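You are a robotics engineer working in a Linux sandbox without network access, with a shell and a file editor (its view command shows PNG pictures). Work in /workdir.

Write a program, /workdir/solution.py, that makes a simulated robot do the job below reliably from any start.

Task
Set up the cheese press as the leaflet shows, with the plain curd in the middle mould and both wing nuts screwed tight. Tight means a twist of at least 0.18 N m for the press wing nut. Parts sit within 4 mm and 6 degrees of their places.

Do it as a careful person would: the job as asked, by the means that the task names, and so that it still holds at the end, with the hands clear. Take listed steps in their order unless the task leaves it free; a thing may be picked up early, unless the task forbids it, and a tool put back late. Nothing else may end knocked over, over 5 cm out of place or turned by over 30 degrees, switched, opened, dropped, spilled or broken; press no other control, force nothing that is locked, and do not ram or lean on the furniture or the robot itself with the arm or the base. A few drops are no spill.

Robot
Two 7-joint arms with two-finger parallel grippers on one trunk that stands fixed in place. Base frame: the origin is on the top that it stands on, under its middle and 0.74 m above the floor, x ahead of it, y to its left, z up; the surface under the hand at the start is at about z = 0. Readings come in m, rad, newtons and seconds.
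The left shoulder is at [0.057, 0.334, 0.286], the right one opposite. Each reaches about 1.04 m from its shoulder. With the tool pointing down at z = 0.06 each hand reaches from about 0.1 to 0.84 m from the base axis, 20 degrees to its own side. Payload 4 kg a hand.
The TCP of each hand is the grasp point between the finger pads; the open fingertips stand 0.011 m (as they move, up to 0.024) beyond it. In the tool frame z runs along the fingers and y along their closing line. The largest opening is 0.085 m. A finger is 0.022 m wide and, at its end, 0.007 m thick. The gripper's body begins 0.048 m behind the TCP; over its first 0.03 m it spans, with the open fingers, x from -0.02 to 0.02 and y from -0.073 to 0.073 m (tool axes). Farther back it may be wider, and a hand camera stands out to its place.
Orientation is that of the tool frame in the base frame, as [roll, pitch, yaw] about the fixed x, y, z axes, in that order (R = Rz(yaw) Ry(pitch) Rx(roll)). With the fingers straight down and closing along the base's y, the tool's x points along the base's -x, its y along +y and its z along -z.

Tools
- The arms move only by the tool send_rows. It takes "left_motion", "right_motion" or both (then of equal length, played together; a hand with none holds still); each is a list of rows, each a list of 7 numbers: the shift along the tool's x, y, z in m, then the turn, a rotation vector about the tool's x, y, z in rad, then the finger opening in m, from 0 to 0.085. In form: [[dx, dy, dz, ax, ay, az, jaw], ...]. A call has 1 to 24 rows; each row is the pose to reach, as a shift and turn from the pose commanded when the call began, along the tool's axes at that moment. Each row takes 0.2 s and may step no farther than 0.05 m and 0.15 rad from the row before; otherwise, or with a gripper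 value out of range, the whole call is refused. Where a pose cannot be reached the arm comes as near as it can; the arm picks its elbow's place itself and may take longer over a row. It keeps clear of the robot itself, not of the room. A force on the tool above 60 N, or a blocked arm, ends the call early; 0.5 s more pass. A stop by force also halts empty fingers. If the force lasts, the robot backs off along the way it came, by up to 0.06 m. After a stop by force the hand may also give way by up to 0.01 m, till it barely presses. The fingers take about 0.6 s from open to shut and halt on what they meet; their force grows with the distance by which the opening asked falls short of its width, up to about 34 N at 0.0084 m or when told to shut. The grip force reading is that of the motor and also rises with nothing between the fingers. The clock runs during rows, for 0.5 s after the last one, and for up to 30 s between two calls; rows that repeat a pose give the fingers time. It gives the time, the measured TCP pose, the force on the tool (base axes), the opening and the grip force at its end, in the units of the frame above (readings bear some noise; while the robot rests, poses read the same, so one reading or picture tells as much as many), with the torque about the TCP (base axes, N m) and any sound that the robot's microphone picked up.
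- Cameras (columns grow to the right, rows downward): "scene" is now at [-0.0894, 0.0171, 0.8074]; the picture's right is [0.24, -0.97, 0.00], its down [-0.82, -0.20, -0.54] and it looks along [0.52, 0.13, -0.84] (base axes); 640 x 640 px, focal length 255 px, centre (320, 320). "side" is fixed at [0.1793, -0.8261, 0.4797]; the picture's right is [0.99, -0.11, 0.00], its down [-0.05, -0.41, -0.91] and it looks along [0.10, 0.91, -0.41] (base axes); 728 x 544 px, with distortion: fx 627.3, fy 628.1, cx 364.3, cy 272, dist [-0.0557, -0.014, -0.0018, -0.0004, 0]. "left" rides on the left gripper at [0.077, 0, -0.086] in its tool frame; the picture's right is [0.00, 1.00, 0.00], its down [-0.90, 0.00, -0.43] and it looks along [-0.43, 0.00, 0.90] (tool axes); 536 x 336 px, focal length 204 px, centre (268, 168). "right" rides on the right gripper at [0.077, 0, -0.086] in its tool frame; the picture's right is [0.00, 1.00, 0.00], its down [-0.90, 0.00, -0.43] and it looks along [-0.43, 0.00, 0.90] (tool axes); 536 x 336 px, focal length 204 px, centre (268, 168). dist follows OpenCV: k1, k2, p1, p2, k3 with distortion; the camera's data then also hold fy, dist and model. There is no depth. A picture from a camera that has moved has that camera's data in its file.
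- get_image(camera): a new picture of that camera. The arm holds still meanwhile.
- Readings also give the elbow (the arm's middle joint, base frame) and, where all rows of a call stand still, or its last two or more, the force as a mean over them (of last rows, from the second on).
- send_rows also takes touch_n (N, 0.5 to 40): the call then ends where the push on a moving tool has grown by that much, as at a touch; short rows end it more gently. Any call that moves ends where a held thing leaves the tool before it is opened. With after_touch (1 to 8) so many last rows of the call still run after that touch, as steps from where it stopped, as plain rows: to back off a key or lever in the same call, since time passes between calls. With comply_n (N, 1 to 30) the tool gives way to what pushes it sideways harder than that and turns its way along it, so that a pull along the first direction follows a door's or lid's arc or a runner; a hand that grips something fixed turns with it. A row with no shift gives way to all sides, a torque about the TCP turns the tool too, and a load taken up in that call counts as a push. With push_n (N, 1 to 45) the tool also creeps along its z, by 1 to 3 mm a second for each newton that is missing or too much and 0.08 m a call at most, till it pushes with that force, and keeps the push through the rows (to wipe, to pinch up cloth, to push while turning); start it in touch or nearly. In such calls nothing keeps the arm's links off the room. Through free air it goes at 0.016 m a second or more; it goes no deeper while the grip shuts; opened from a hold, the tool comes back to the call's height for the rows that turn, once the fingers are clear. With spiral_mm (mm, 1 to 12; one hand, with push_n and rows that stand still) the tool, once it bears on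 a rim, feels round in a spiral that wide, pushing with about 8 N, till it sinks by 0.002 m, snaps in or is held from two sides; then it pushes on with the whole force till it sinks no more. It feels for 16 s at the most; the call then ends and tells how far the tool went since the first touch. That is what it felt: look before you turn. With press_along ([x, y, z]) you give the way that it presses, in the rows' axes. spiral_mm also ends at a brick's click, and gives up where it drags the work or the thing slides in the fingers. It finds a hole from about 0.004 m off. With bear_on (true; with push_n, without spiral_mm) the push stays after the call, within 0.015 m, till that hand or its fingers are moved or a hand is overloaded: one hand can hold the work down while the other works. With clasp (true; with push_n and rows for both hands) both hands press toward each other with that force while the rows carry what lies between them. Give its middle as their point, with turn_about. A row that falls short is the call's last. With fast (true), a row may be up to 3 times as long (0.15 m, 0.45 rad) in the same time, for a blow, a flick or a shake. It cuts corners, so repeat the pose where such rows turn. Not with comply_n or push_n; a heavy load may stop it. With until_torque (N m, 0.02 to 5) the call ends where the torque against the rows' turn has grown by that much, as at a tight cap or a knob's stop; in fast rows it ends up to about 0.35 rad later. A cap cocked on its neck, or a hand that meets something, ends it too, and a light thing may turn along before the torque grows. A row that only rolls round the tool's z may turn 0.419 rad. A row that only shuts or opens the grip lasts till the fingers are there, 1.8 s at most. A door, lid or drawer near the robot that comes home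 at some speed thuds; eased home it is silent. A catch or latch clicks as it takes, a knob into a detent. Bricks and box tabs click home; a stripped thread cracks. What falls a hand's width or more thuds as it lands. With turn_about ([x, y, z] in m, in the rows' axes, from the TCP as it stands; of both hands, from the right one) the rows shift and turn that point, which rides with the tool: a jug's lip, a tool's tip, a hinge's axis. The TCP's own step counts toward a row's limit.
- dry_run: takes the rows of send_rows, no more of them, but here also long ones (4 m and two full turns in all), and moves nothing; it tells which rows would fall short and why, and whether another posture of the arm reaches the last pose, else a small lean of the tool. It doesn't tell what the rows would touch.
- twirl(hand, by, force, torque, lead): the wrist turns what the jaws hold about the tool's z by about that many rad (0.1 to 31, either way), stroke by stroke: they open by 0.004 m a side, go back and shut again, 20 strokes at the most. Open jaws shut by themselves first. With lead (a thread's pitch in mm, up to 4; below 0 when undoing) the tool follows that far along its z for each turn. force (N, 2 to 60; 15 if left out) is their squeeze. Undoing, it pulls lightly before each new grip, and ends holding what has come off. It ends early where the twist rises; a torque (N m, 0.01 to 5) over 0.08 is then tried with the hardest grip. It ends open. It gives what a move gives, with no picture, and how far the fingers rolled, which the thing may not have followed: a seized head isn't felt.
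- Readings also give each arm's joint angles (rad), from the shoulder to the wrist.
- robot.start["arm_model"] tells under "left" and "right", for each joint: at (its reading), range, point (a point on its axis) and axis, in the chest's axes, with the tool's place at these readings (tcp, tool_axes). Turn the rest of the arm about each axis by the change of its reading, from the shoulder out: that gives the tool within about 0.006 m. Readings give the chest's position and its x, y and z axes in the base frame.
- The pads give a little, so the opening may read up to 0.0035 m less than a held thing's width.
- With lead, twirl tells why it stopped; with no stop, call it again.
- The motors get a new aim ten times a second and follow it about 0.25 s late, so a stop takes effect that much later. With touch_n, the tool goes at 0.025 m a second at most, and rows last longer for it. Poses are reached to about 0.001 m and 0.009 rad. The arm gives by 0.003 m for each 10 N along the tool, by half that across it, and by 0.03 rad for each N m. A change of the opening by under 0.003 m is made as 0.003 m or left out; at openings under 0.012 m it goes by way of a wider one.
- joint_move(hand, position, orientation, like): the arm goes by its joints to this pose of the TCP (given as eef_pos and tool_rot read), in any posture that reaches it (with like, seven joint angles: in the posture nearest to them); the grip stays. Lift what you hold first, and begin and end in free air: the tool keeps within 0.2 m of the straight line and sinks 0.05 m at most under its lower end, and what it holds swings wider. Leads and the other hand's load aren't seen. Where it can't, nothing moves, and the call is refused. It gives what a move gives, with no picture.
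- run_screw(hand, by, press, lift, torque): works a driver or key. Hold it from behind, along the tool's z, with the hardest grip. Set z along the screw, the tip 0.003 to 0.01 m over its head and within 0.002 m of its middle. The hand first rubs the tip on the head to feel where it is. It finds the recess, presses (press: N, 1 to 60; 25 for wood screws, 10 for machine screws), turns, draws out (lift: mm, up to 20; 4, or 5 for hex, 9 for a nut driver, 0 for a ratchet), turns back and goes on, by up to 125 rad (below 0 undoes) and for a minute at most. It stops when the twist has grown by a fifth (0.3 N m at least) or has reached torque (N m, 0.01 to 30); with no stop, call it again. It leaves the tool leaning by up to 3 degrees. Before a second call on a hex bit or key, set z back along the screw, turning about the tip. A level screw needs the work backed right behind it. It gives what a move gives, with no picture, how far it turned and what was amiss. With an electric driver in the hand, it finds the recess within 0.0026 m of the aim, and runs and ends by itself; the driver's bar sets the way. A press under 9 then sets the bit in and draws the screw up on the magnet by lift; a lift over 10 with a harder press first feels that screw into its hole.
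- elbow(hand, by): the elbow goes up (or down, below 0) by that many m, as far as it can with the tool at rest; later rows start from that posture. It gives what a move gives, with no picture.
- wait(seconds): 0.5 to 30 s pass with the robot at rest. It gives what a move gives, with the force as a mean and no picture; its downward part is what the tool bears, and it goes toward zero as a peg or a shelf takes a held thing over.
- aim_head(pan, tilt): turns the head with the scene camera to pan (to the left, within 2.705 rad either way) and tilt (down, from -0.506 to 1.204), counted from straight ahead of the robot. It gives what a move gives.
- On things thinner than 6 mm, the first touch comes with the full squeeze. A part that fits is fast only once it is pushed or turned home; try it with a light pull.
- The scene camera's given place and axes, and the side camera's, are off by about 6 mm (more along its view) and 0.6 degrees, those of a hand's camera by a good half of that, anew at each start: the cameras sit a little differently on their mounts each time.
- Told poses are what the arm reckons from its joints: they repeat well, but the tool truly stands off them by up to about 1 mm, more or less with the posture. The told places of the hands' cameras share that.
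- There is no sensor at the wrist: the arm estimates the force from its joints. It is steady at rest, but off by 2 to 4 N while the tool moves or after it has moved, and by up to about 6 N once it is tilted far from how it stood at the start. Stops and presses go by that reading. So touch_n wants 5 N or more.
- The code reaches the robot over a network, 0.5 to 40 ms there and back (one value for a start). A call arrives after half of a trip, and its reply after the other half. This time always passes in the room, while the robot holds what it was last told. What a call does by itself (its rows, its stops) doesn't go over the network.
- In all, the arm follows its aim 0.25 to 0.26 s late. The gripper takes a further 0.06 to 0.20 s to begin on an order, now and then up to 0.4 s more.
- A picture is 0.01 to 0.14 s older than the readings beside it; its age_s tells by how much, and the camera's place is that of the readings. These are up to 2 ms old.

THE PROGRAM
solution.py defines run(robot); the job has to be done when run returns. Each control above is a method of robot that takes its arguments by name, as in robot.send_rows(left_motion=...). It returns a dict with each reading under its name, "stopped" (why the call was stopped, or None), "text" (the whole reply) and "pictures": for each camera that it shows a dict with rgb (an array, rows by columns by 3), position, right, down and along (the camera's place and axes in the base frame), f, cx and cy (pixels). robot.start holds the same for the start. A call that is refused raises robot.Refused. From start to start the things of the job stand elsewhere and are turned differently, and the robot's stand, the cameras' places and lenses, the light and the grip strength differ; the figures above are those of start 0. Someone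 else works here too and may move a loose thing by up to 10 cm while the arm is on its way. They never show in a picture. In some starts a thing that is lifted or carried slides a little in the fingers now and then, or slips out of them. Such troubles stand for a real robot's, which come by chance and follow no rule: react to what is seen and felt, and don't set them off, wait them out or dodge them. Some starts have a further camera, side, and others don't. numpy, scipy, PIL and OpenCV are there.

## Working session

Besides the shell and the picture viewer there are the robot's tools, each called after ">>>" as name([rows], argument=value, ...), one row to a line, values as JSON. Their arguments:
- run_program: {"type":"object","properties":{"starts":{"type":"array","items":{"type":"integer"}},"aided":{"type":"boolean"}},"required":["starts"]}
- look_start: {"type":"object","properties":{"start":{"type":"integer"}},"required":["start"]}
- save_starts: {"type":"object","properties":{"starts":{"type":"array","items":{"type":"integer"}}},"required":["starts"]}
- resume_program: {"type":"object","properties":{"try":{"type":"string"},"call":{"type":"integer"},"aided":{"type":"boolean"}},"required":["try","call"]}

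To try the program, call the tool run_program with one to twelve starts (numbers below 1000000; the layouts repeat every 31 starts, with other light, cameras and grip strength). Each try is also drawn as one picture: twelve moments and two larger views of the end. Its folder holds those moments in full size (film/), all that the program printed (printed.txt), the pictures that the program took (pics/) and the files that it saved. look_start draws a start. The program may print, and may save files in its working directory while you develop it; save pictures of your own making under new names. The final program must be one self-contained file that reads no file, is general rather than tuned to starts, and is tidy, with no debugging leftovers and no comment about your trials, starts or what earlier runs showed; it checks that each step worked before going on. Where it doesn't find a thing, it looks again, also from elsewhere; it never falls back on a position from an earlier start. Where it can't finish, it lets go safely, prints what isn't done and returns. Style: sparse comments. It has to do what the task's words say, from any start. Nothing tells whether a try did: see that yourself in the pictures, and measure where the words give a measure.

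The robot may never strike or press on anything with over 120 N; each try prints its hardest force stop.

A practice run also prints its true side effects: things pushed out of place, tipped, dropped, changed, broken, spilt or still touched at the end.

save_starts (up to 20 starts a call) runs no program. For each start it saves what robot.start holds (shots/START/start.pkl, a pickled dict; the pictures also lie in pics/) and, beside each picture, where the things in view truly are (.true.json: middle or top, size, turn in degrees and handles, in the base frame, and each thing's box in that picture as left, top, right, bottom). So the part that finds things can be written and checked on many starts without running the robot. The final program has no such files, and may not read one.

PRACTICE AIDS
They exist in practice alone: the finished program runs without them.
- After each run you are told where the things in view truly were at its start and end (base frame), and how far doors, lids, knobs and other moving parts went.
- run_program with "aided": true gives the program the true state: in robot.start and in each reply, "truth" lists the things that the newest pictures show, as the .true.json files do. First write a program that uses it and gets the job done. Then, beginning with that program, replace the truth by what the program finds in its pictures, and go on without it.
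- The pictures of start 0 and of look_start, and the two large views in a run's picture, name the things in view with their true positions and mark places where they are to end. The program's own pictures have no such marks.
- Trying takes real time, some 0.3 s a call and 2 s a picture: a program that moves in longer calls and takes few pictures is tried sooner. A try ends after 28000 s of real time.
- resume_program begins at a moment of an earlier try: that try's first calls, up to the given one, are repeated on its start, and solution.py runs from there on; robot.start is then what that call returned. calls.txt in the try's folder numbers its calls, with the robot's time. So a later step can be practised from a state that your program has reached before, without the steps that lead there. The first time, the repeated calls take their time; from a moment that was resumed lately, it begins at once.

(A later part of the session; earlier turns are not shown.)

```bash
cd /workdir; python3 -c "
import pickle,cv2,numpy as np
ims=[]
for s in range(12):
    st=pickle.load(open(f'shots/{s}/start.pkl','rb'))
    im=st['pictures']['scene']['rgb'][170:450,140:540]
    ims.append(cv2.resize(im,None,fx=1.25,fy=1.25,interpolation=cv2.INTER_CUBIC))
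m=np.vstack([np.hstack(ims[i*3:i*3+3]) for i in range(4)])
cv2.imwrite('pics/m.png',m[...,::-1])
st=pickle.load(open(f'shots/0/start.pkl','rb'))
im=st['pictures']['right']['rgb']
cv2.imwrite('pics/a.png',cv2.resize(im[::-1,::-1,::-1],None,fx=3,fy=3,interpolation=cv2.INTER_CUBIC))
"
```

```text
(no output)
```

View /workdir/pics/m.png

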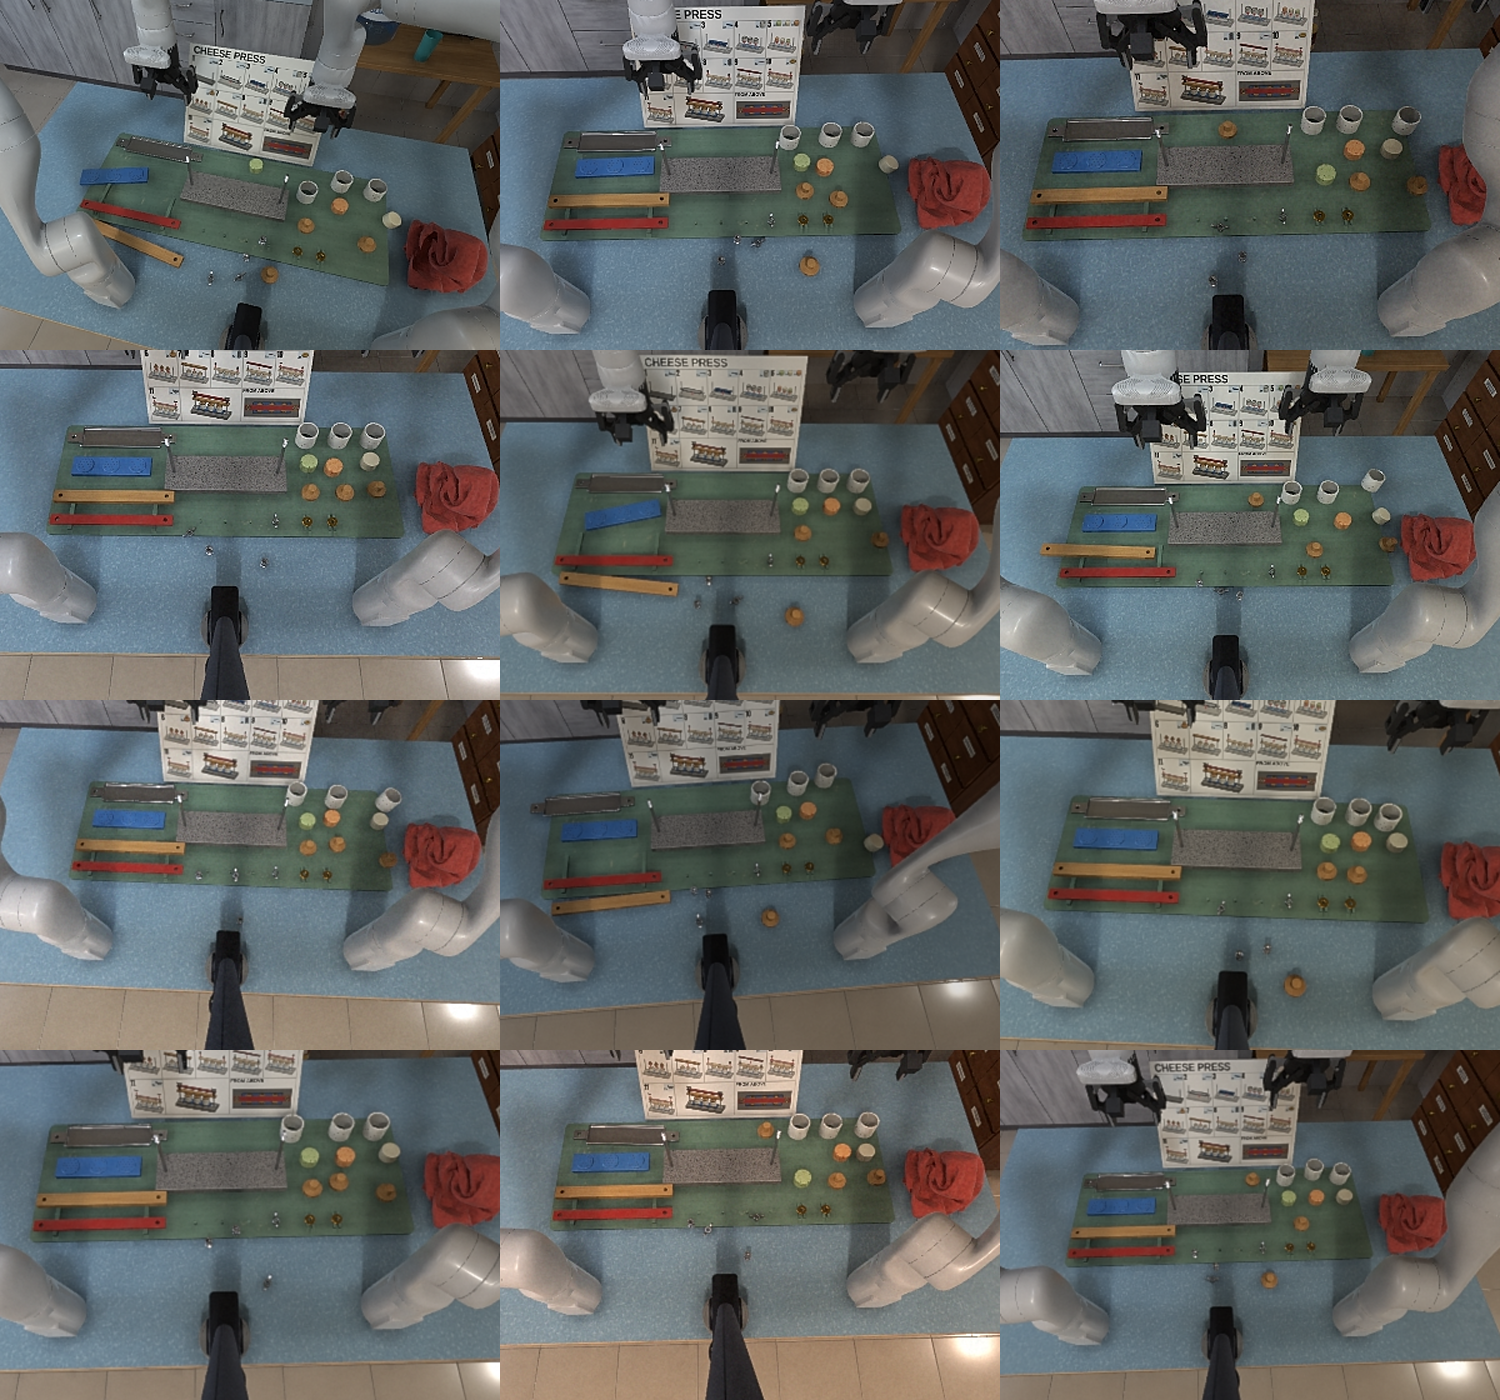

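View /workdir/pics/a.png

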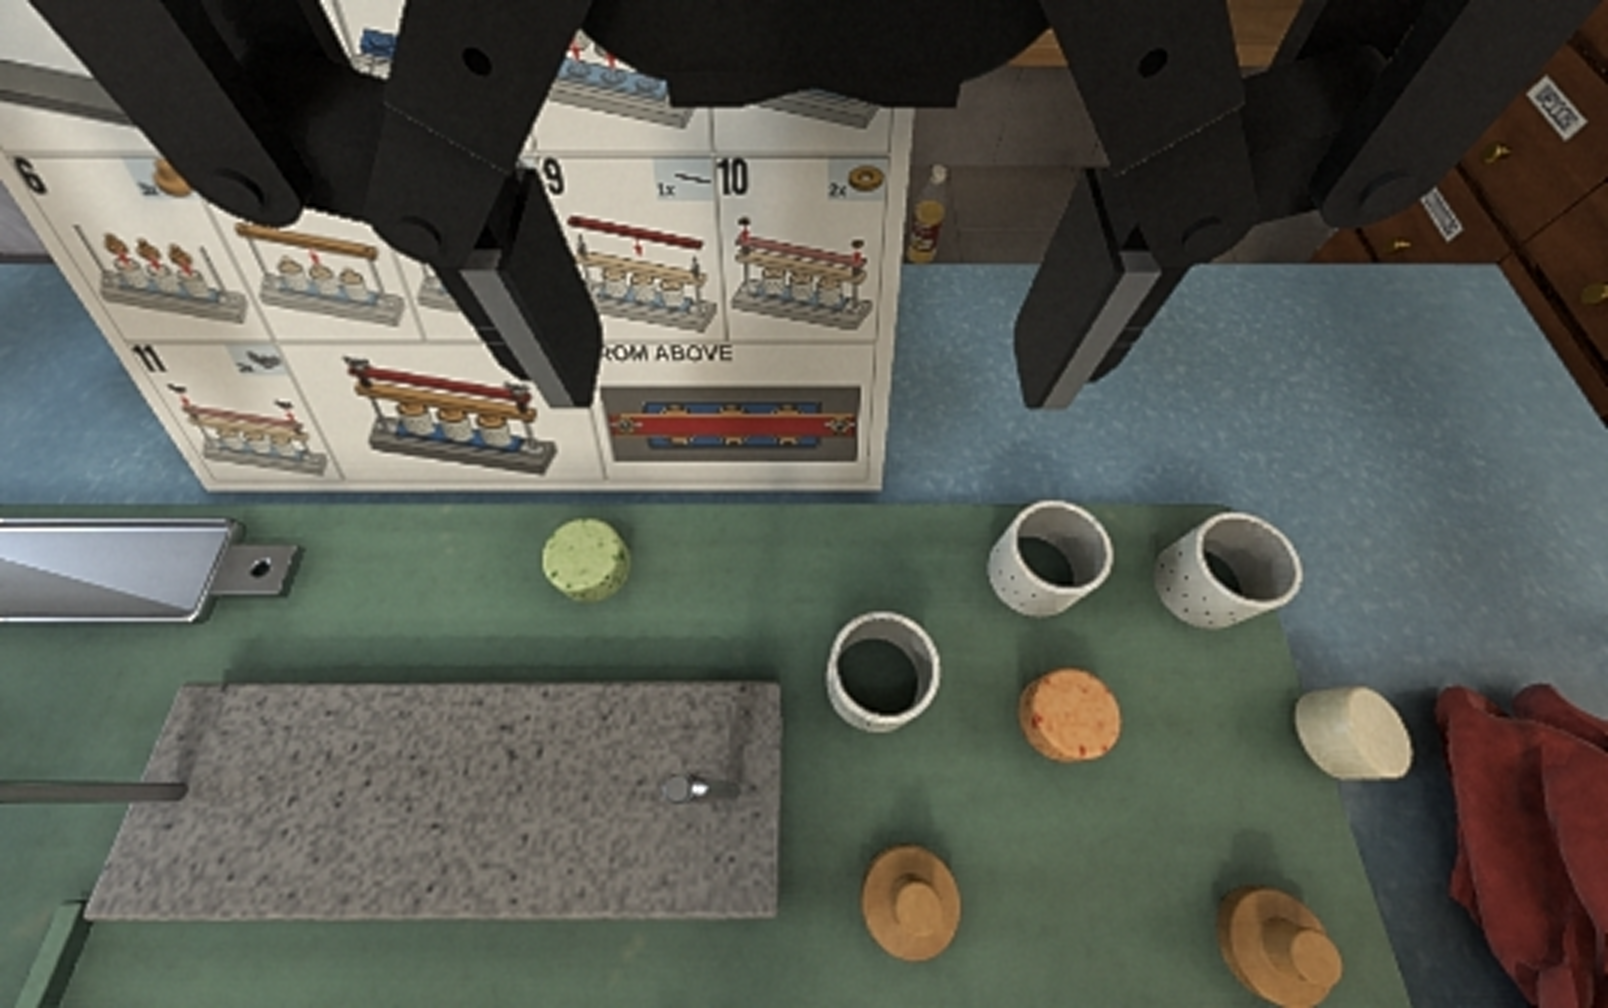

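```bash
mkdir -p /workdir/dev; cd /workdir; cat > dev/lib0.py <<'E'
import numpy as np, pickle, time
from scipy.spatial.transform import Rotation as Rot

def down(yaw=0.0, pitch=0.0):
    R = np.diag([-1.0, 1.0, -1.0])
    return Rot.from_euler('z', yaw).as_matrix() @ Rot.from_euler('y', -pitch).as_matrix() @ R

class Bot:
    def __init__(s, robot):
        s.r = robot; s.last = robot.start
        s.jaw = {h: min(0.085, s.last[h+'_grip_width']) for h in ('left','right')}
        s.n = 0
    def pos(s,h): return np.array(s.last[h+'_eef_pos'],float)
    def rot(s,h): return Rot.from_euler('xyz', s.last[h+'_tool_rot']).as_matrix()
    def rows(s,h,rows,**kw):
        s.last = s.r.send_rows(**{h+'_motion':[[float(x) for x in r] for r in rows]},**kw)
        s.jaw[h]=rows[-1][6]
        if s.last['stopped']: print('STOP',s.last['stopped'])
        return s.last
    def move(s,h,p=None,R=None,jaw=None,step=0.04,astep=0.13,**kw):
        for it in range(6):
            p0,R0=s.pos(h),s.rot(h)
            p=p0 if p is None else np.array(p,float); R=R0 if R is None else R
            j=s.jaw[h] if jaw is None else jaw
            d=R0.T@(p-p0); w=Rot.from_matrix(R0.T@R).as_rotvec()
            n=max(1,int(np.ceil(max(np.linalg.norm(d)/step,np.linalg.norm(w)/astep))))
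            s.rows(h,[[*(d*k/n),*(w*k/n),j] for k in range(1,min(n,24)+1)],**kw)
            if n<=24 or s.last['stopped']: break
        return s.last
    def pic(s,c,name=None):
        r=s.r.get_image(camera=c)
        if name: pickle.dump(r,open(name+'.pkl','wb'))
        return r
    def cam_at(s,h,cam,look,yaw=0.0):
        cam=np.array(cam,float); d=np.array(look,float)-cam; d/=np.linalg.norm(d)
        ang=np.arctan2(np.hypot(d[0],d[1]),-d[2])
        R=down(yaw,ang-np.arcsin(0.43))
        return s.move(h,cam-R@np.array([0.077,0,-0.086]),R)
E
cat dev/lib0.py > solution.py; cat >> solution.py <<'E'

def run(robot):
    b=Bot(robot)
    print(robot.start.get('truth'))
    t=time.time()
    r=b.move('left',[0.40,0.35,0.30],down())
    print(r['text']); print(r.keys(), list(r['pictures']) if 'pictures' in r else None, time.time()-t)
    for i,(y,z,x) in enumerate([(0.0,0.33,0.40),(0.08,0.31,0.49),(-0.08,0.31,0.49),(0.08,0.24,0.45),(-0.08,0.24,0.45)]):
        b.cam_at('right',[x,y,z],[x+0.2,y,z-0.17])
        r=b.pic('right','leaf%d'%i)
        print(b.pos('right'),b.last['stopped'], time.time()-t)
    print(r['text'])
    b.move('right',[0.4,-0.1,0.3],down())
    for i,p in enumerate([(0.27,-0.12,0.10),(0.26,-0.22,0.08),(0.24,-0.02,0.10),(0.20,0.0,0.14),(0.40,-0.3,0.12),(0.37,-0.13,0.22)]):
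        b.move('right',[p[0],p[1],max(0.22,p[2])],down())
        r=b.move('right',p,down())
        print(p,b.pos('right'))
        b.pic('right','r%d'%i)
        b.move('right',[p[0],p[1],0.25],down())
    b.move('right',[0.35,-0.35,0.3],down())
    for i,p in enumerate([(0.28,0.28,0.16),(0.43,0.28,0.16)]):
        r=b.move('left',p,down())
        print(p,b.pos('left'))
        b.pic('left','l%d'%i)
    print(time.time()-t)
E
```

```text
(no output)
```

>>> run_program(starts=[3], aided=true)

```text
start 3: the program ran to its end; ended at 44 s after 41 calls; force stops 0; side effects: none; picture: runs/003_start3/film.png
truly, at the start (base frame, m): cheese press foot middle [0.38, 0.0, 0.088], turned -90.0 degrees; whey pan middle [0.495, 0.275, 0.014], turned -90.0 degrees; draining plate middle [0.405, 0.29, 0.016], turned -90.0 degrees; cheese mould middle [0.495, -0.21, 0.03], turned -90.0 degrees; chilli curd middle [0.404, -0.272, 0.021], turned 119.0 degrees; cheese follower middle [0.335, -0.21, 0.024], turned -90.0 degrees; cheese mould middle [0.495, -0.295, 0.03], turned -90.0 degrees; plain curd middle [0.423, -0.367, 0.021], turned -36.0 degrees; cheese follower middle [0.335, -0.295, 0.024], turned -90.0 degrees; cheese mould middle [0.495, -0.38, 0.03], turned -90.0 degrees; herb curd middle [0.415, -0.21, 0.021], turned -90.0 degrees; cheese follower middle [0.345, -0.375, 0.024], turned 175.0 degrees; wooden press bar middle [0.312, 0.27, 0.025], turned -90.0 degrees; red press bar middle [0.252, 0.27, 0.022], turned -90.0 degrees; press spring middle [0.151, -0.09, 0.012], turned -65.0 degrees; brass press washer middle [0.255, -0.196, 0.017], turned -90.0 degrees
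truly, at the end (base frame, m): cheese press foot middle [0.38, 0.0, 0.088], turned -90.0 degrees; whey pan middle [0.495, 0.275, 0.014], turned -90.0 degrees; draining plate middle [0.405, 0.29, 0.016], turned -90.0 degrees; cheese mould middle [0.495, -0.21, 0.03], turned -90.0 degrees; chilli curd middle [0.404, -0.272, 0.021], turned 119.0 degrees; cheese follower middle [0.335, -0.21, 0.024], turned -90.0 degrees; cheese mould middle [0.495, -0.295, 0.03], turned -90.0 degrees; plain curd middle [0.423, -0.367, 0.021], turned -36.0 degrees; cheese follower middle [0.335, -0.295, 0.024], turned -90.0 degrees; cheese mould middle [0.495, -0.38, 0.03], turned -90.0 degrees; herb curd middle [0.415, -0.21, 0.021], turned -90.0 degrees; cheese follower middle [0.345, -0.375, 0.024], turned 175.0 degrees; wooden press bar middle [0.312, 0.27, 0.025], turned -90.0 degrees; red press bar middle [0.252, 0.27, 0.022], turned -90.0 degrees; press spring middle [0.151, -0.09, 0.012], turned -65.0 degrees; brass press washer middle [0.255, -0.196, 0.017], turned -90.0 degrees
_z': [0.008, 0.04]}, {'name': 'wooden press bar', 'centre': [0.312, 0.27, 0.025], 'size': [0.29, 0.03, 0.014], 'yaw': -90.0, 'tilt': 0, 'foot_top_z': [0.018, 0.032]}, {'name': 'red press bar', 'centre': [0.252, 0.27, 0.022], 'size': [0.29, 0.024, 0.008], 'yaw': -90.0, 'tilt': 0, 'foot_top_z': [0.018, 0.026]}, {'name': 'press spring', 'centre': [0.151, -0.09, 0.012], 'size': [0.017, 0.017, 0.024], 'yaw': -65.0, 'tilt': 0, 'foot_top_z': [0.0, 0.024]}, {'name': 'brass press washer', 'centre': [0.255, -0.196, 0.017], 'size': [0.024, 0.024, 0.004], 'yaw': -90.0, 'tilt': 0, 'foot_top_z': [0.015, 0.019]}]
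time_s: 2.0
left_eef_pos: [0.3999, 0.3501, 0.3002]
left_tool_rot: [-3.138, 0.002, -3.142]
left_force: [-0.3, -2.1, -0.5]
left_ft_torque: [0.25, -0.17, -0.05]
left_grip_width: 0.0852
left_finger_force: 0.1
left_joint angles: [-0.794, 0.166, -0.843, 1.761, 0.126, 1.269, 3.063]
left_elbow: [0.1001, 0.382, 0.7019]
right_eef_pos: [0.4562, -0.296, 0.3271]
right_tool_rot: [3.138, 0.0, 3.138]
right_force: [-0.4, -0.1, -0.5]
right_ft_torque: [0.03, -0.08, -0.01]
right_grip_width: 0.0852
right_finger_force: 0.1
right_joint angles: [-0.78, 0.595, -1.473, 1.524, 0.59, 1.553, 2.454]
right_elbow: [0.216, -0.5002, 0.6381]
left joints allow a turn about the tool's z of: [0.0, -6.283]
chest position: [0.0001, 0.0, 0.2857]
chest axes: [[1.0, 0.0, 0.0], [0.0, 1.0, 0.0], [0.0, 0.0, 1.0]]
head pan, tilt: [0.01, 1.19]
dict_keys(['stopped', 'text', 'time_s', 'left_eef_pos', 'left_tool_rot', 'left_force', 'left_ft_torque', 'left_grip_width', 'left_finger_force', 'left_joint angles', 'left_elbow', 'right_eef_pos', 'right_tool_rot', 'right_force', 'right_ft_torque', 'right_grip_width', 'right_finger_force', 'right_joint angles', 'right_elbow', "left joints allow a turn about the tool's z of", 'chest position', 'chest axes', 'head pan, tilt', 'truth', 'pictures']) [] 1.49609375
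[ 5.061e-01 -1.000e-04  2.830e-01] None 3.519378423690796
[0.5953 0.0802 0.2634] None 5.063521862030029
[ 0.595  -0.0802  0.2632] None 6.540726900100708
[0.5559 0.0805 0.1923] None 7.954305648803711
[ 0.5551 -0.0805  0.1932] None 9.342644691467285
taken
(0.27, -0.12, 0.1) [ 0.2689 -0.1193  0.0996]
(0.26, -0.22, 0.08) [ 0.2597 -0.2203  0.0802]
(0.24, -0.02, 0.1) [ 0.2392 -0.0202  0.1002]
(0.2, 0.0, 0.14) [0.1996 0.0002 0.1394]
(0.4, -0.3, 0.12) [ 0.4    -0.2989  0.1198]
(0.37, -0.13, 0.22) [ 0.3697 -0.129   0.2199]
(0.28, 0.28, 0.16) [0.2797 0.2805 0.1599]
(0.43, 0.28, 0.16) [0.4312 0.2805 0.1593]
37.84451651573181
```

```bash
cd /workdir; ls runs/003_start3 runs/003_start3/*/; head -20 runs/003_start3/calls.txt; python3 -c "
import pickle,cv2,numpy as np
def L(n):
    r=pickle.load(open('runs/003_start3/'+n+'.pkl','rb')); return list(r['pictures'].values())[0]['rgb'][...,::-1]
up=lambda im,k=2:cv2.resize(im,None,fx=k,fy=k,interpolation=cv2.INTER_CUBIC)
cv2.imwrite('pics/a.png',np.vstack([np.hstack([up(L('leaf%d'%i)[::-1,::-1],1.8) for i in (1,2)]),np.hstack([up(L('leaf%d'%i)[::-1,::-1],1.8) for i in (3,4)])]))
"
```

```text
runs/003_start3:
calls.txt
film
film.png
l0.pkl
l1.pkl
leaf0.pkl
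leaf1.pkl
leaf2.pkl
leaf3.pkl
leaf4.pkl
pics
printed.txt
r0.pkl
r1.pkl
r2.pkl
r3.pkl
r4.pkl
r5.pkl
solution.py

runs/003_start3/film/:
00_0s.png
01_6s.png
02_12s.png
03_12s.png
04_17s.png
05_23s.png
06_28s.png
07_33s.png
08_39s.png
09_39s.png
10_44s.png
11_44s.png

runs/003_start3/pics/:
000_left.json
000_left.png
000_right.json
000_right.png
000_scene.json
000_scene.png
000_side.json
000_side.png
003_right.json
003_right.png
006_right.json
006_right.png
008_right.json
008_right.png
010_right.json
010_right.png
012_right.json
012_right.png
017_right.json
017_right.png
022_right.json
022_right.png
027_right.json
027_right.png
032_right.json
032_right.png
037_right.json
037_right.png
042_right.json
042_right.png
046_left.json
046_left.png
049_left.json
049_left.png
1 2.0 s send_rows
2 4.2 s send_rows
3 4.2 s get_image
4 5.7 s send_rows
5 5.7 s get_image
6 7.2 s send_rows
7 7.3 s get_image
8 8.8 s send_rows
9 8.8 s get_image
10 10.4 s send_rows
11 10.4 s get_image
12 12.0 s send_rows
13 13.4 s send_rows
14 14.8 s send_rows
15 14.8 s get_image
16 16.1 s send_rows
17 17.3 s send_rows
18 18.6 s send_rows
19 18.6 s get_image
20 20.2 s send_rows
```

View /workdir/pics/a.png

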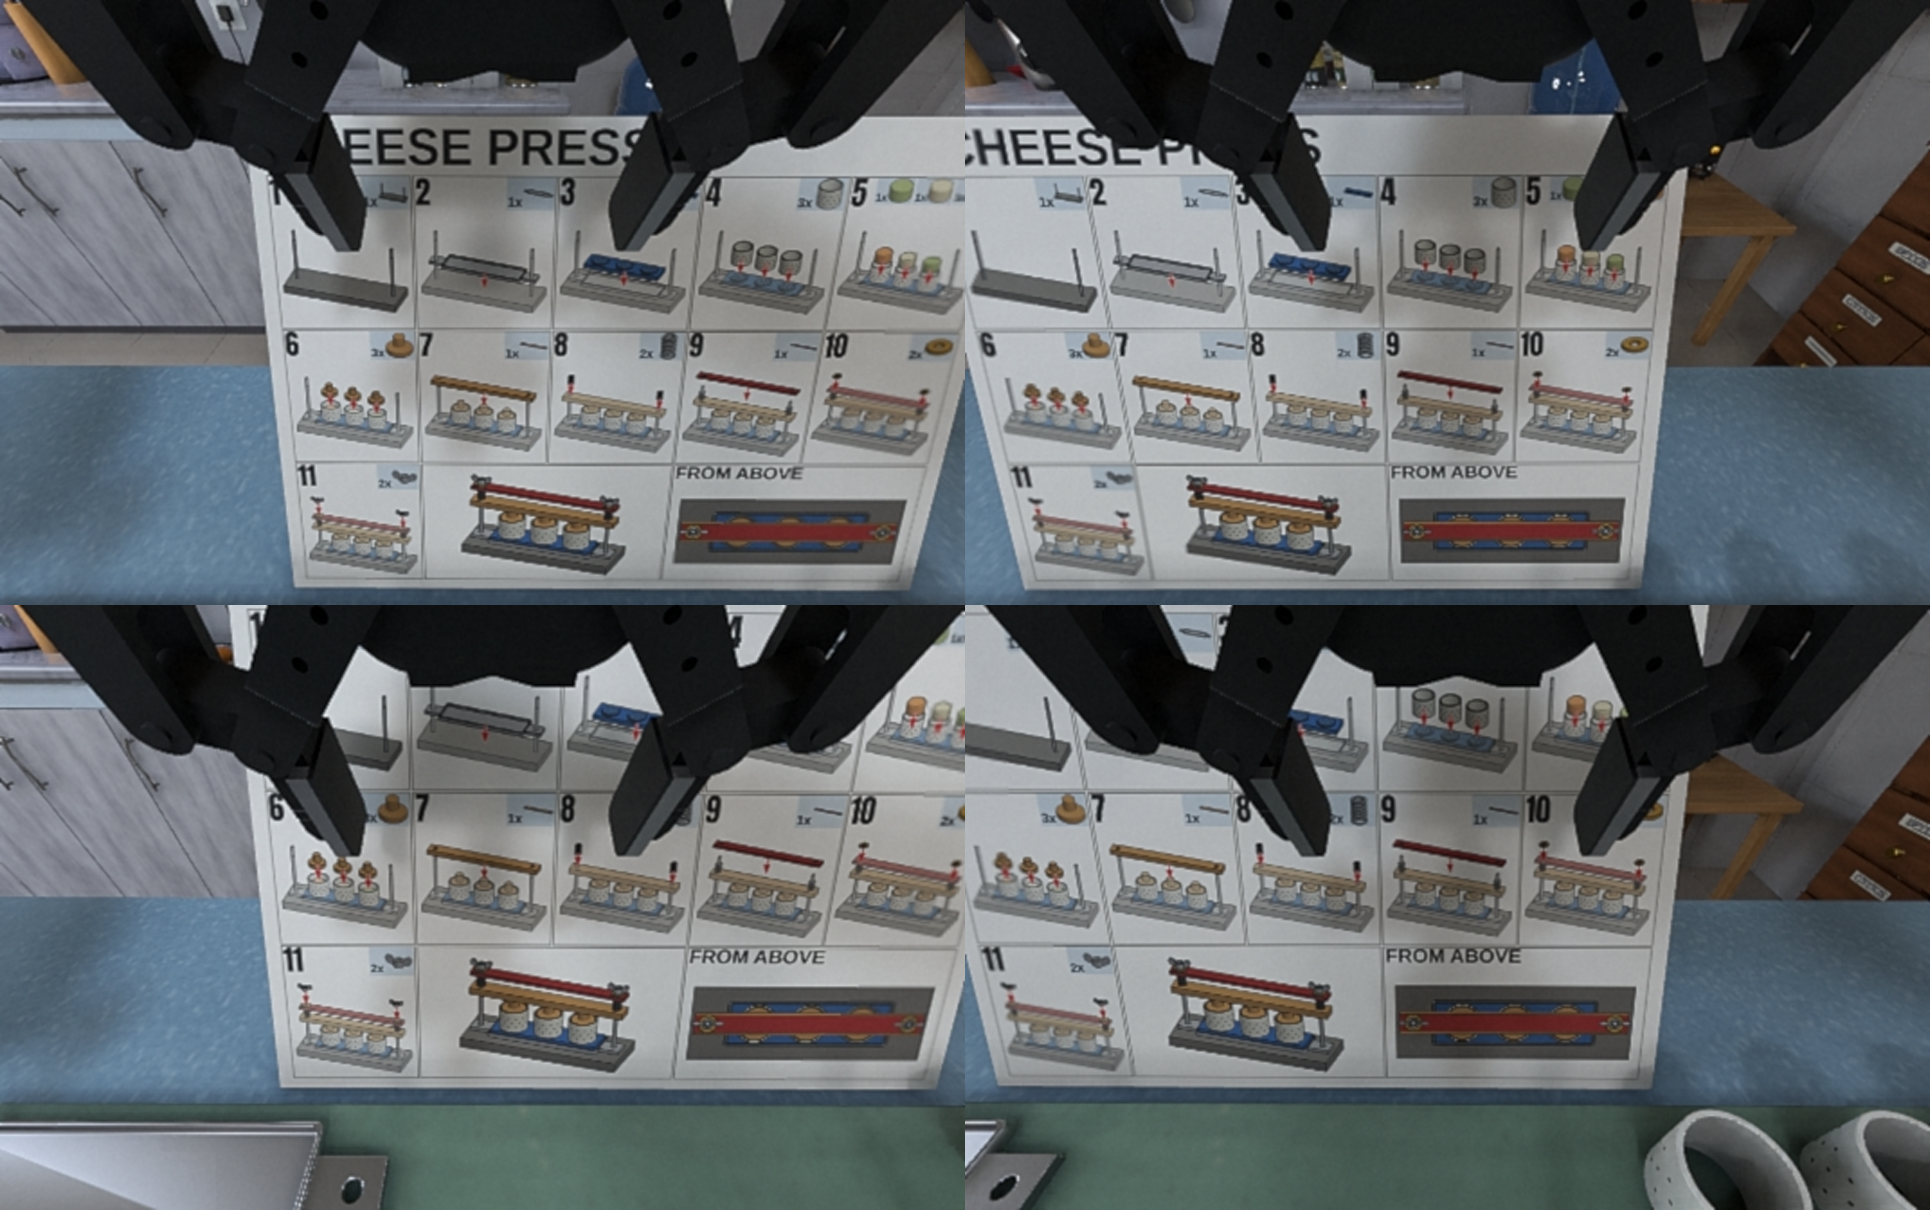

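```bash
cd /workdir; cat > dev/v.py <<'E'
import pickle,cv2,numpy as np,json
def P(path):
    r=pickle.load(open(path,'rb')); return list(r['pictures'].values())[0]
def L(path): return P(path)['rgb'][...,::-1]
def up(im,k=2): return cv2.resize(np.ascontiguousarray(im),None,fx=k,fy=k,interpolation=cv2.INTER_CUBIC)
def grid(ims,n):
    h=max(i.shape[0] for i in ims); w=max(i.shape[1] for i in ims)
    ims=[np.pad(i,((0,h-i.shape[0]),(0,w-i.shape[1]),(0,0))) for i in ims]
    while len(ims)%n: ims.append(np.zeros_like(ims[0]))
    return np.vstack([np.hstack(ims[i:i+n]) for i in range(0,len(ims),n)])
def save(im,n='a'): cv2.imwrite('/workdir/pics/%s.png'%n,im)
E
python3 -c "
from dev.v import *
d='runs/003_start3/'
save(grid([up(L(d+n+'.pkl')[230::-1,::-1],1.7) for n in ('r0','r1','r2','r3','r4','r5','l0','l1')],2))
"
```

```text
(no output)
```

View /workdir/pics/a.png

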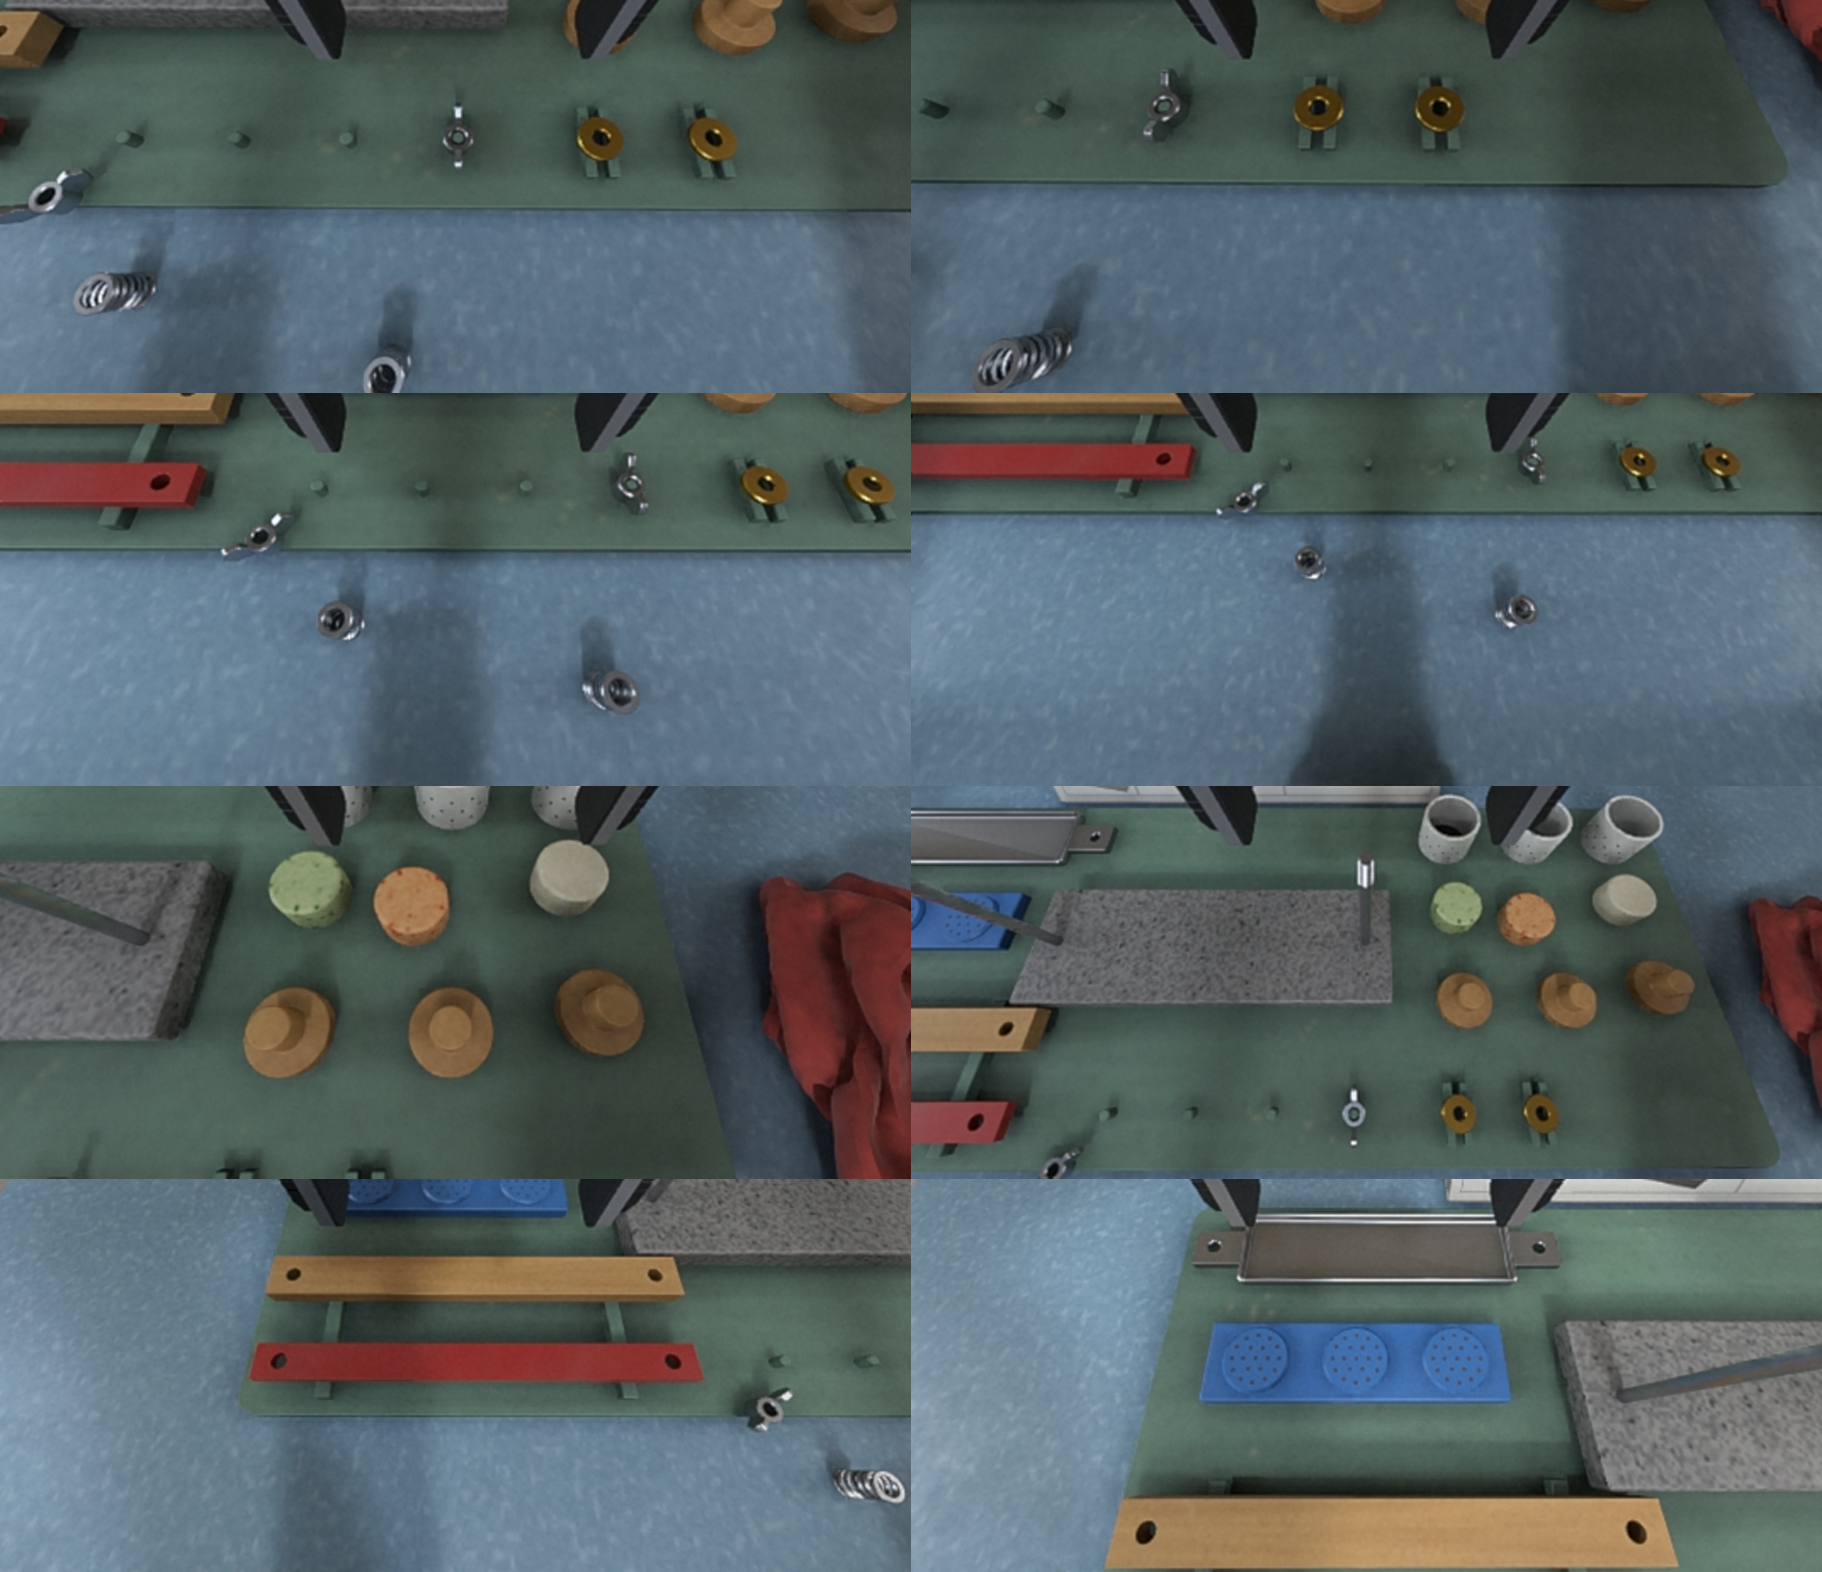

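```bash
cd /workdir; cat > summ.py <<'E'
import json,pickle,glob,os,numpy as np
ab={'cheese press foot':'F','whey pan':'pan','draining plate':'pl','cheese mould':'m','chilli curd':'cc','plain curd':'pc','herb curd':'hc','cheese follower':'f','wooden press bar':'wb','red press bar':'rb','press spring':'s','brass press washer':'w'}
nom={'pan':[(115,275)],'pl':[(25,290)],'m':[(115,-210),(115,-295),(115,-380)],'cc':[(35,-295)],'pc':[(35,-380)],'hc':[(35,-210)],'f':[(-45,-210),(-45,-295),(-45,-380)],'wb':[(-68,270)],'rb':[(-128,270)],'w':[(-125,-196)],'s':[]}
for s in range(31):
    st=pickle.load(open(f'shots/{s}/start.pkl','rb'))
    th={}
    for c in st['pictures']:
        t=json.load(open(f'shots/{s}/pics/000_{c}.true.json'))
        for x in t['things']:
            th[(x['name'],tuple(x['centre']))]=x
    F=[x for x in th.values() if x['name']=='cheese press foot'][0]
    a=np.radians(F['yaw']+90); R=np.array([[np.cos(a),np.sin(a)],[-np.sin(a),np.cos(a)]])
    out=[]
    for k in sorted(th):
        x=th[k]; n=ab.get(x['name'],x['name'])
        if n=='F': continue
        l=R@(np.array(x['centre'][:2])-F['centre'][:2])*1000
        if any(np.hypot(*(l-q))<3 for q in nom.get(n,[])): continue
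        out.append('%s(%d,%d,%d%s%s)'%(n,*l,x['centre'][2]*1000,(' y%d'%(((x['yaw']-F['yaw'])+90)%180-90) if n in('pan','pl','wb','rb') else ''),(' T%d'%x['tilt'] if x['tilt'] else '')))
    print(s,F['centre'][:2],F['yaw']+90,len(th),' '.join(out))
E
python3 summ.py
```

```text
0 [0.38, 0.1] 0.0 16 f(-200,-135,16) f(-62,-372,24) m(53,-200,30) m(107,-390,30) pl(-15,368,16 y16) hc(118,-40,21) pc(26,-438,18 T19) s(-171,-68,12) wb(-199,234,7 y-10)
1 [0.38, 0.0] 0.0 16 f(-234,-198,16) f(-70,-290,24) m(108,-186,30) cc(19,-267,21) pl(34,271,16 y2) pc(26,-435,19 T22) s(-219,2,12)
2 [0.38, 0.0] 0.0 16 f(-57,-418,24) f(103,-9,24) m(106,-427,30) hc(-28,-221,21) s(-257,28,12)
3 [0.38, 0.0] 0.0 16 f(-35,-375,24) cc(24,-272,21) pc(42,-367,21) s(-229,-90,12)
4 [0.38, 0.0] 0.0 16 f(-264,-169,16) f(-64,-410,24) pl(11,269,16 y13) s(-176,34,12) wb(-186,253,11 y-6 T8)
5 [0.38, 0.0] 0.0 16 f(-63,-236,24) f(-47,-437,22 T20) f(98,-90,24) m(113,-191,30) m(160,-437,26 T10) cc(23,-324,21) pc(38,-435,19 T22) s(-188,-36,12) wb(-68,329,23 y-1 T3)
6 [0.38, 0.0] 0.0 16 f(-73,-424,24) f(-32,-290,24) m(112,-446,26 T12) m(121,-181,30) cc(47,-279,21) pc(43,-412,21) s(-257,-29,12)
7 [0.38, 0.0] 0.0 16 f(-252,-138,16) f(-38,-338,24) m(104,-154,30) m(131,-263,30) m(152,-347,30) cc(42,-279,21) pc(-69,-439,18 T18) s(-178,9,12) pan(113,343,14 y1) wb(-184,250,7 y3)
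8 [0.38, 0.0] 0.0 16 f(-308,-127,16) f(-51,-278,24) m(100,-365,30) hc(26,-221,21) s(-251,-12,12)
9 [0.38, 0.0] 0.0 16 f(-61,-378,24) f(-30,-273,24) m(113,-174,30) pc(43,-403,21) s(-148,-30,20)
10 [0.38, 0.0] 0.0 16 f(-36,-399,24) f(115,-123,24) m(115,-393,30) cc(35,-317,21) hc(-38,-205,21) s(-240,-56,12) pan(110,257,14 y-3)
11 [0.38, 0.0] 0.0 16 f(-216,-130,16) f(-49,-239,24) f(110,-108,24) m(134,-300,30) s(-175,12,12)
12 [0.33, 0.0] 0.0 16 f(-327,-98,16) f(-36,-333,24) f(-20,-197,24) m(122,-403,30) m(134,-302,30) hc(44,-194,21) s(-134,21,20)
13 [0.38, 0.0] 0.0 16 f(-49,-282,24) f(123,-54,24) m(120,-438,28 T15) cc(47,-281,21) pl(22,361,16 y6) hc(7,-211,21) pc(26,-400,21) s(-149,79,20)
14 [0.38, 0.0] 0.0 16 f(-96,-114,24) m(127,-447,26 T11) pc(27,-406,21) s(-150,-90,20)
15 [0.38, 0.05] 0.0 16 f(-209,-175,16) f(-45,-283,24) m(95,-369,30) cc(26,-283,21) hc(96,-35,21) pc(21,-359,21) s(-178,37,12) wb(-78,325,23 y2 T3)
16 [0.38, 0.0] 0.0 16 f(-72,-409,24) f(-56,-335,24) m(112,-155,30) pc(23,-384,21) s(-202,54,12) pan(115,373,14 y1)
17 [0.38, 0.1] 0.0 16 f(-223,-141,16) f(-34,-415,24) m(124,-445,26 T12) cc(46,-305,21) hc(93,-50,21) pc(43,-407,21) s(-138,45,20)
18 [0.38, 0.05] 0.0 16 f(-57,-383,24) f(-26,-213,24) m(132,-365,30) pl(17,328,16 y4) hc(98,-22,21) pc(9,-410,21) s(-178,-93,12)
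19 [0.33, 0.0] 0.0 16 f(-245,-238,16) f(-233,-156,16) f(29,-223,24) m(108,-171,30) m(138,-400,30) hc(108,-38,21) pc(-35,-416,21) s(-131,-73,20) wb(-189,301,7 y1)
20 [0.38, -0.05] 0.0 16 f(-55,-400,24) f(-42,-316,24) m(107,-183,30) hc(17,-223,21) s(-224,56,12) wb(-82,230,25 y0)
21 [0.38, 0.0] 0.0 16 f(-272,-185,16) f(-126,-440,21 T16) f(-32,-229,24) m(101,-175,30) m(118,-402,30) cc(38,-321,21) hc(105,5,21) pc(12,-422,21) s(-122,-71,20)
22 [0.38, 0.1] 0.0 16 f(-62,-313,24) m(106,-197,30) pc(24,-364,21) s(-231,-7,12)
23 [0.33, 0.1] 0.0 16 f(-64,-281,24) f(-26,-204,24) f(40,-391,24) m(119,-24,30) m(131,-403,30) hc(101,-134,21) pc(-20,-443,17 T14) s(-146,17,20)
24 [0.38, 0.1] 0.0 16 f(-252,-245,16) f(-49,-437,22 T19) f(117,-84,24) m(105,-304,30) m(110,-172,30) m(146,-433,27 T13) cc(-9,-362,21) hc(20,-205,21) pc(14,-437,19 T19) s(-229,-24,12)
25 [0.374, -0.062] 0.0 16 f(-69,-395,24) m(107,-150,30) pc(29,-427,21) s(-142,34,20)
26 [0.38, 0.0] 0.0 16 f(-230,-212,16) f(-72,-420,24) f(113,-74,24) cc(-21,-280,21) hc(-15,-218,21) pc(24,-372,21) s(-141,53,20)
27 [0.38, 0.05] 0.0 16 f(-287,-189,16) f(-67,-418,24) f(107,16,24) m(111,-396,30) cc(-29,-316,21) hc(5,-213,21) pc(23,-403,21) s(-226,25,12)
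28 [0.38, -0.05] 0.0 16 f(-208,-293,16) f(-29,-221,24) m(120,-193,30) cc(7,-304,21) pc(21,-434,20 T24) s(-176,21,8 T90)
29 [0.38, 0.05] 0.0 16 f(-229,-191,16) f(-66,-396,24) f(102,-79,24) hc(25,-199,21) pc(43,-422,21) s(-125,60,20) wb(-199,216,7 y3)
30 [0.38, 0.0] 0.0 16 f(-15,-221,24) m(128,-391,30) pl(4,302,16 y3) hc(88,-140,21) pc(43,-387,21) s(-211,-79,12)
```

```bash
cd /workdir; cat > dev/lib0.py <<'E'
import numpy as np, pickle, time
from scipy.spatial.transform import Rotation as Rot
D=np.radians
def down(yaw=0.0, pitch=0.0, roll=0.0):
    R = np.diag([-1.0, 1.0, -1.0])
    return Rot.from_euler('z', yaw).as_matrix() @ Rot.from_euler('y', -pitch).as_matrix() @ Rot.from_euler('x', roll).as_matrix() @ R

class Bot:
    def __init__(s, robot):
        s.r = robot; s.last = robot.start
        s.jaw = {h: min(0.085, s.last[h+'_grip_width']) for h in ('left','right')}
        s.yaw={'left':0.,'right':0.}
        s.shots=[]
    def pos(s,h): return np.array(s.last[h+'_eef_pos'],float)
    def rot(s,h): return Rot.from_euler('xyz', s.last[h+'_tool_rot']).as_matrix()
    def rows(s,h,rows,**kw):
        s.last = s.r.send_rows(**{h+'_motion':[[float(x) for x in r] for r in rows]},**kw)
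        s.jaw[h]=rows[-1][6]
        if s.last['stopped']: print('STOP',s.last['stopped'])
        return s.last
    def move(s,h,p=None,R=None,jaw=None,step=0.045,astep=0.14,**kw):
        for it in range(6):
            p0,R0=s.pos(h),s.rot(h)
            p=p0 if p is None else np.array(p,float); R=R0 if R is None else R
            j=s.jaw[h] if jaw is None else jaw
            d=R0.T@(p-p0); w=Rot.from_matrix(R0.T@R).as_rotvec()
            n=max(1,int(np.ceil(max(np.linalg.norm(d)/step,np.linalg.norm(w)/astep))))
            s.rows(h,[[*(d*k/n),*(w*k/n),j] for k in range(1,min(n,24)+1)],**kw)
            if n<=24 or s.last['stopped']: break
        return s.last
    def go(s,h,p,yaw,pitch=0,roll=0,**kw):
        while abs(yaw-s.yaw[h])>2.5:
            s.yaw[h]+=np.sign(yaw-s.yaw[h])*2.0
            s.move(h,None,down(s.yaw[h]))
        s.yaw[h]=yaw
        s.move(h,p,down(yaw,pitch,roll),**kw)
        e=np.linalg.norm(s.pos(h)-p); ea=Rot.from_matrix(s.rot(h).T@down(yaw,pitch,roll)).magnitude()
        if e>0.003 or ea>0.02: print('short',h,p,np.degrees(yaw),e,ea,s.last[h+'_joint angles'])
    def pic(s,c,name=''):
        s.last=s.r.wait(seconds=0.5)
        r=s.r.get_image(camera=c)
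        d=dict(r['pictures'][c]); d['name']=name; d['hand']=c
        d['state']={k:v for k,v in s.last.items() if k not in('pictures','text')}
        s.shots.append(d)
        return r
    def dump(s): pickle.dump(s.shots,open('shots.pkl','wb'))
E
cat dev/lib0.py > solution.py; cat >> solution.py <<'E'

def run(robot):
    b=Bot(robot)
    t=time.time()
    park={'left':[0.35,0.42,0.30],'right':[0.35,-0.42,0.30]}
    b.go('left',park['left'],0.3)
    print(robot.dry_run(right_motion=[[0,0,0,0,0,1.5,0.08],[0.5,0,0,0,0,1.5,0.08]]))
    for h in ('right','left'):
        for i,(p,yaw,pi,ro) in enumerate([((0.42,0.0,0.22),10,0,0),((0.42,0.07,0.22),10,0,0),((0.42,-0.07,0.22),10,0,0),((0.48,0.0,0.24),10,0,0),((0.36,0.0,0.22),10,-25,0),((0.42,0.0,0.32),10,0,0),
            ((0.38,0.02,0.22),90,0,0),((0.38,0.02,0.22),90,0,20),((0.38,0.02,0.22),90,0,-20),((0.38,0.0,0.22),90,-20,0),((0.34,0.0,0.22),180,0,0),((0.38,-0.02,0.22),270,0,0)]):
            b.go(h,p,D(yaw),D(pi),D(ro)); b.pic(h,'cal%d'%i)
            print(h,p,yaw,b.last[h+'_joint angles'])
        sg=1 if h=='left' else -1
        b.go(h,[0.30,sg*0.2,0.25],D(90))
        b.go(h,[0.15,sg*0.1,0.15],D(90))
        for j in (0.085,0.07,0.055,0.04,0.025,0.012,0.0):
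            b.move(h,jaw=j); b.pic(h,'jaw%d'%(j*1000))
        b.move(h,jaw=0.085)
        b.go(h,[0.30,sg*0.2,0.25],D(90))
        if h=='right':
            # rod top
            for i,(p,yaw,pi) in enumerate([((0.38,-0.128,0.195),90,0),((0.38,-0.07,0.195),90,0),((0.38,-0.15,0.17),90,45),((0.38,-0.128,0.195),10,0)]):
                b.go(h,p,D(yaw),D(pi)); b.pic(h,'rod%d'%i)
            b.go(h,[0.30,-0.15,0.25],D(10))
            for n,(x,y,z) in dict(nut=(0.255,-0.125,0.05),wash=(0.255,-0.196,0.05),spr=(0.151,-0.09,0.045),nut2=(0.232,0.065,0.05),fol=(0.335,-0.295,0.06),mould=(0.495,-0.295,0.075)).items():
                b.go(h,(x,y,0.2),b.yaw[h])
                for i,(dx,dy,yaw,pi) in enumerate([(0,0,10,0),(0.05,0,10,0),(0,0,90,0),(0,-0.01,90,35)]):
                    b.go(h,(x+dx,y+dy,z),D(yaw),D(pi)); b.pic(h,n+str(i))
                b.go(h,(x,y,0.2),D(45))
        else:
            for n,(x,y,z) in dict(lug=(0.495,0.40,0.05),plate=(0.405,0.35,0.05),wb=(0.312,0.40,0.06),rb=(0.252,0.40,0.06)).items():
                b.go(h,(x,y,0.2),b.yaw[h])
                for i,(dx,dy,yaw,pi) in enumerate([(0.0,-0.02,30,0),(0.05,0,30,0),(0,0,90,0),(0,0.05,90,0),(0,-0.01,90,35),(0,-0.05,180,35)]):
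                    b.go(h,(x+dx,y+dy,z),D(yaw),D(pi)); b.pic(h,n+str(i))
                b.go(h,(x,y,0.2),D(90))
        b.go(h,park[h],0.3)
    b.dump()
    print(time.time()-t)
E
```

```text
(no output)
```

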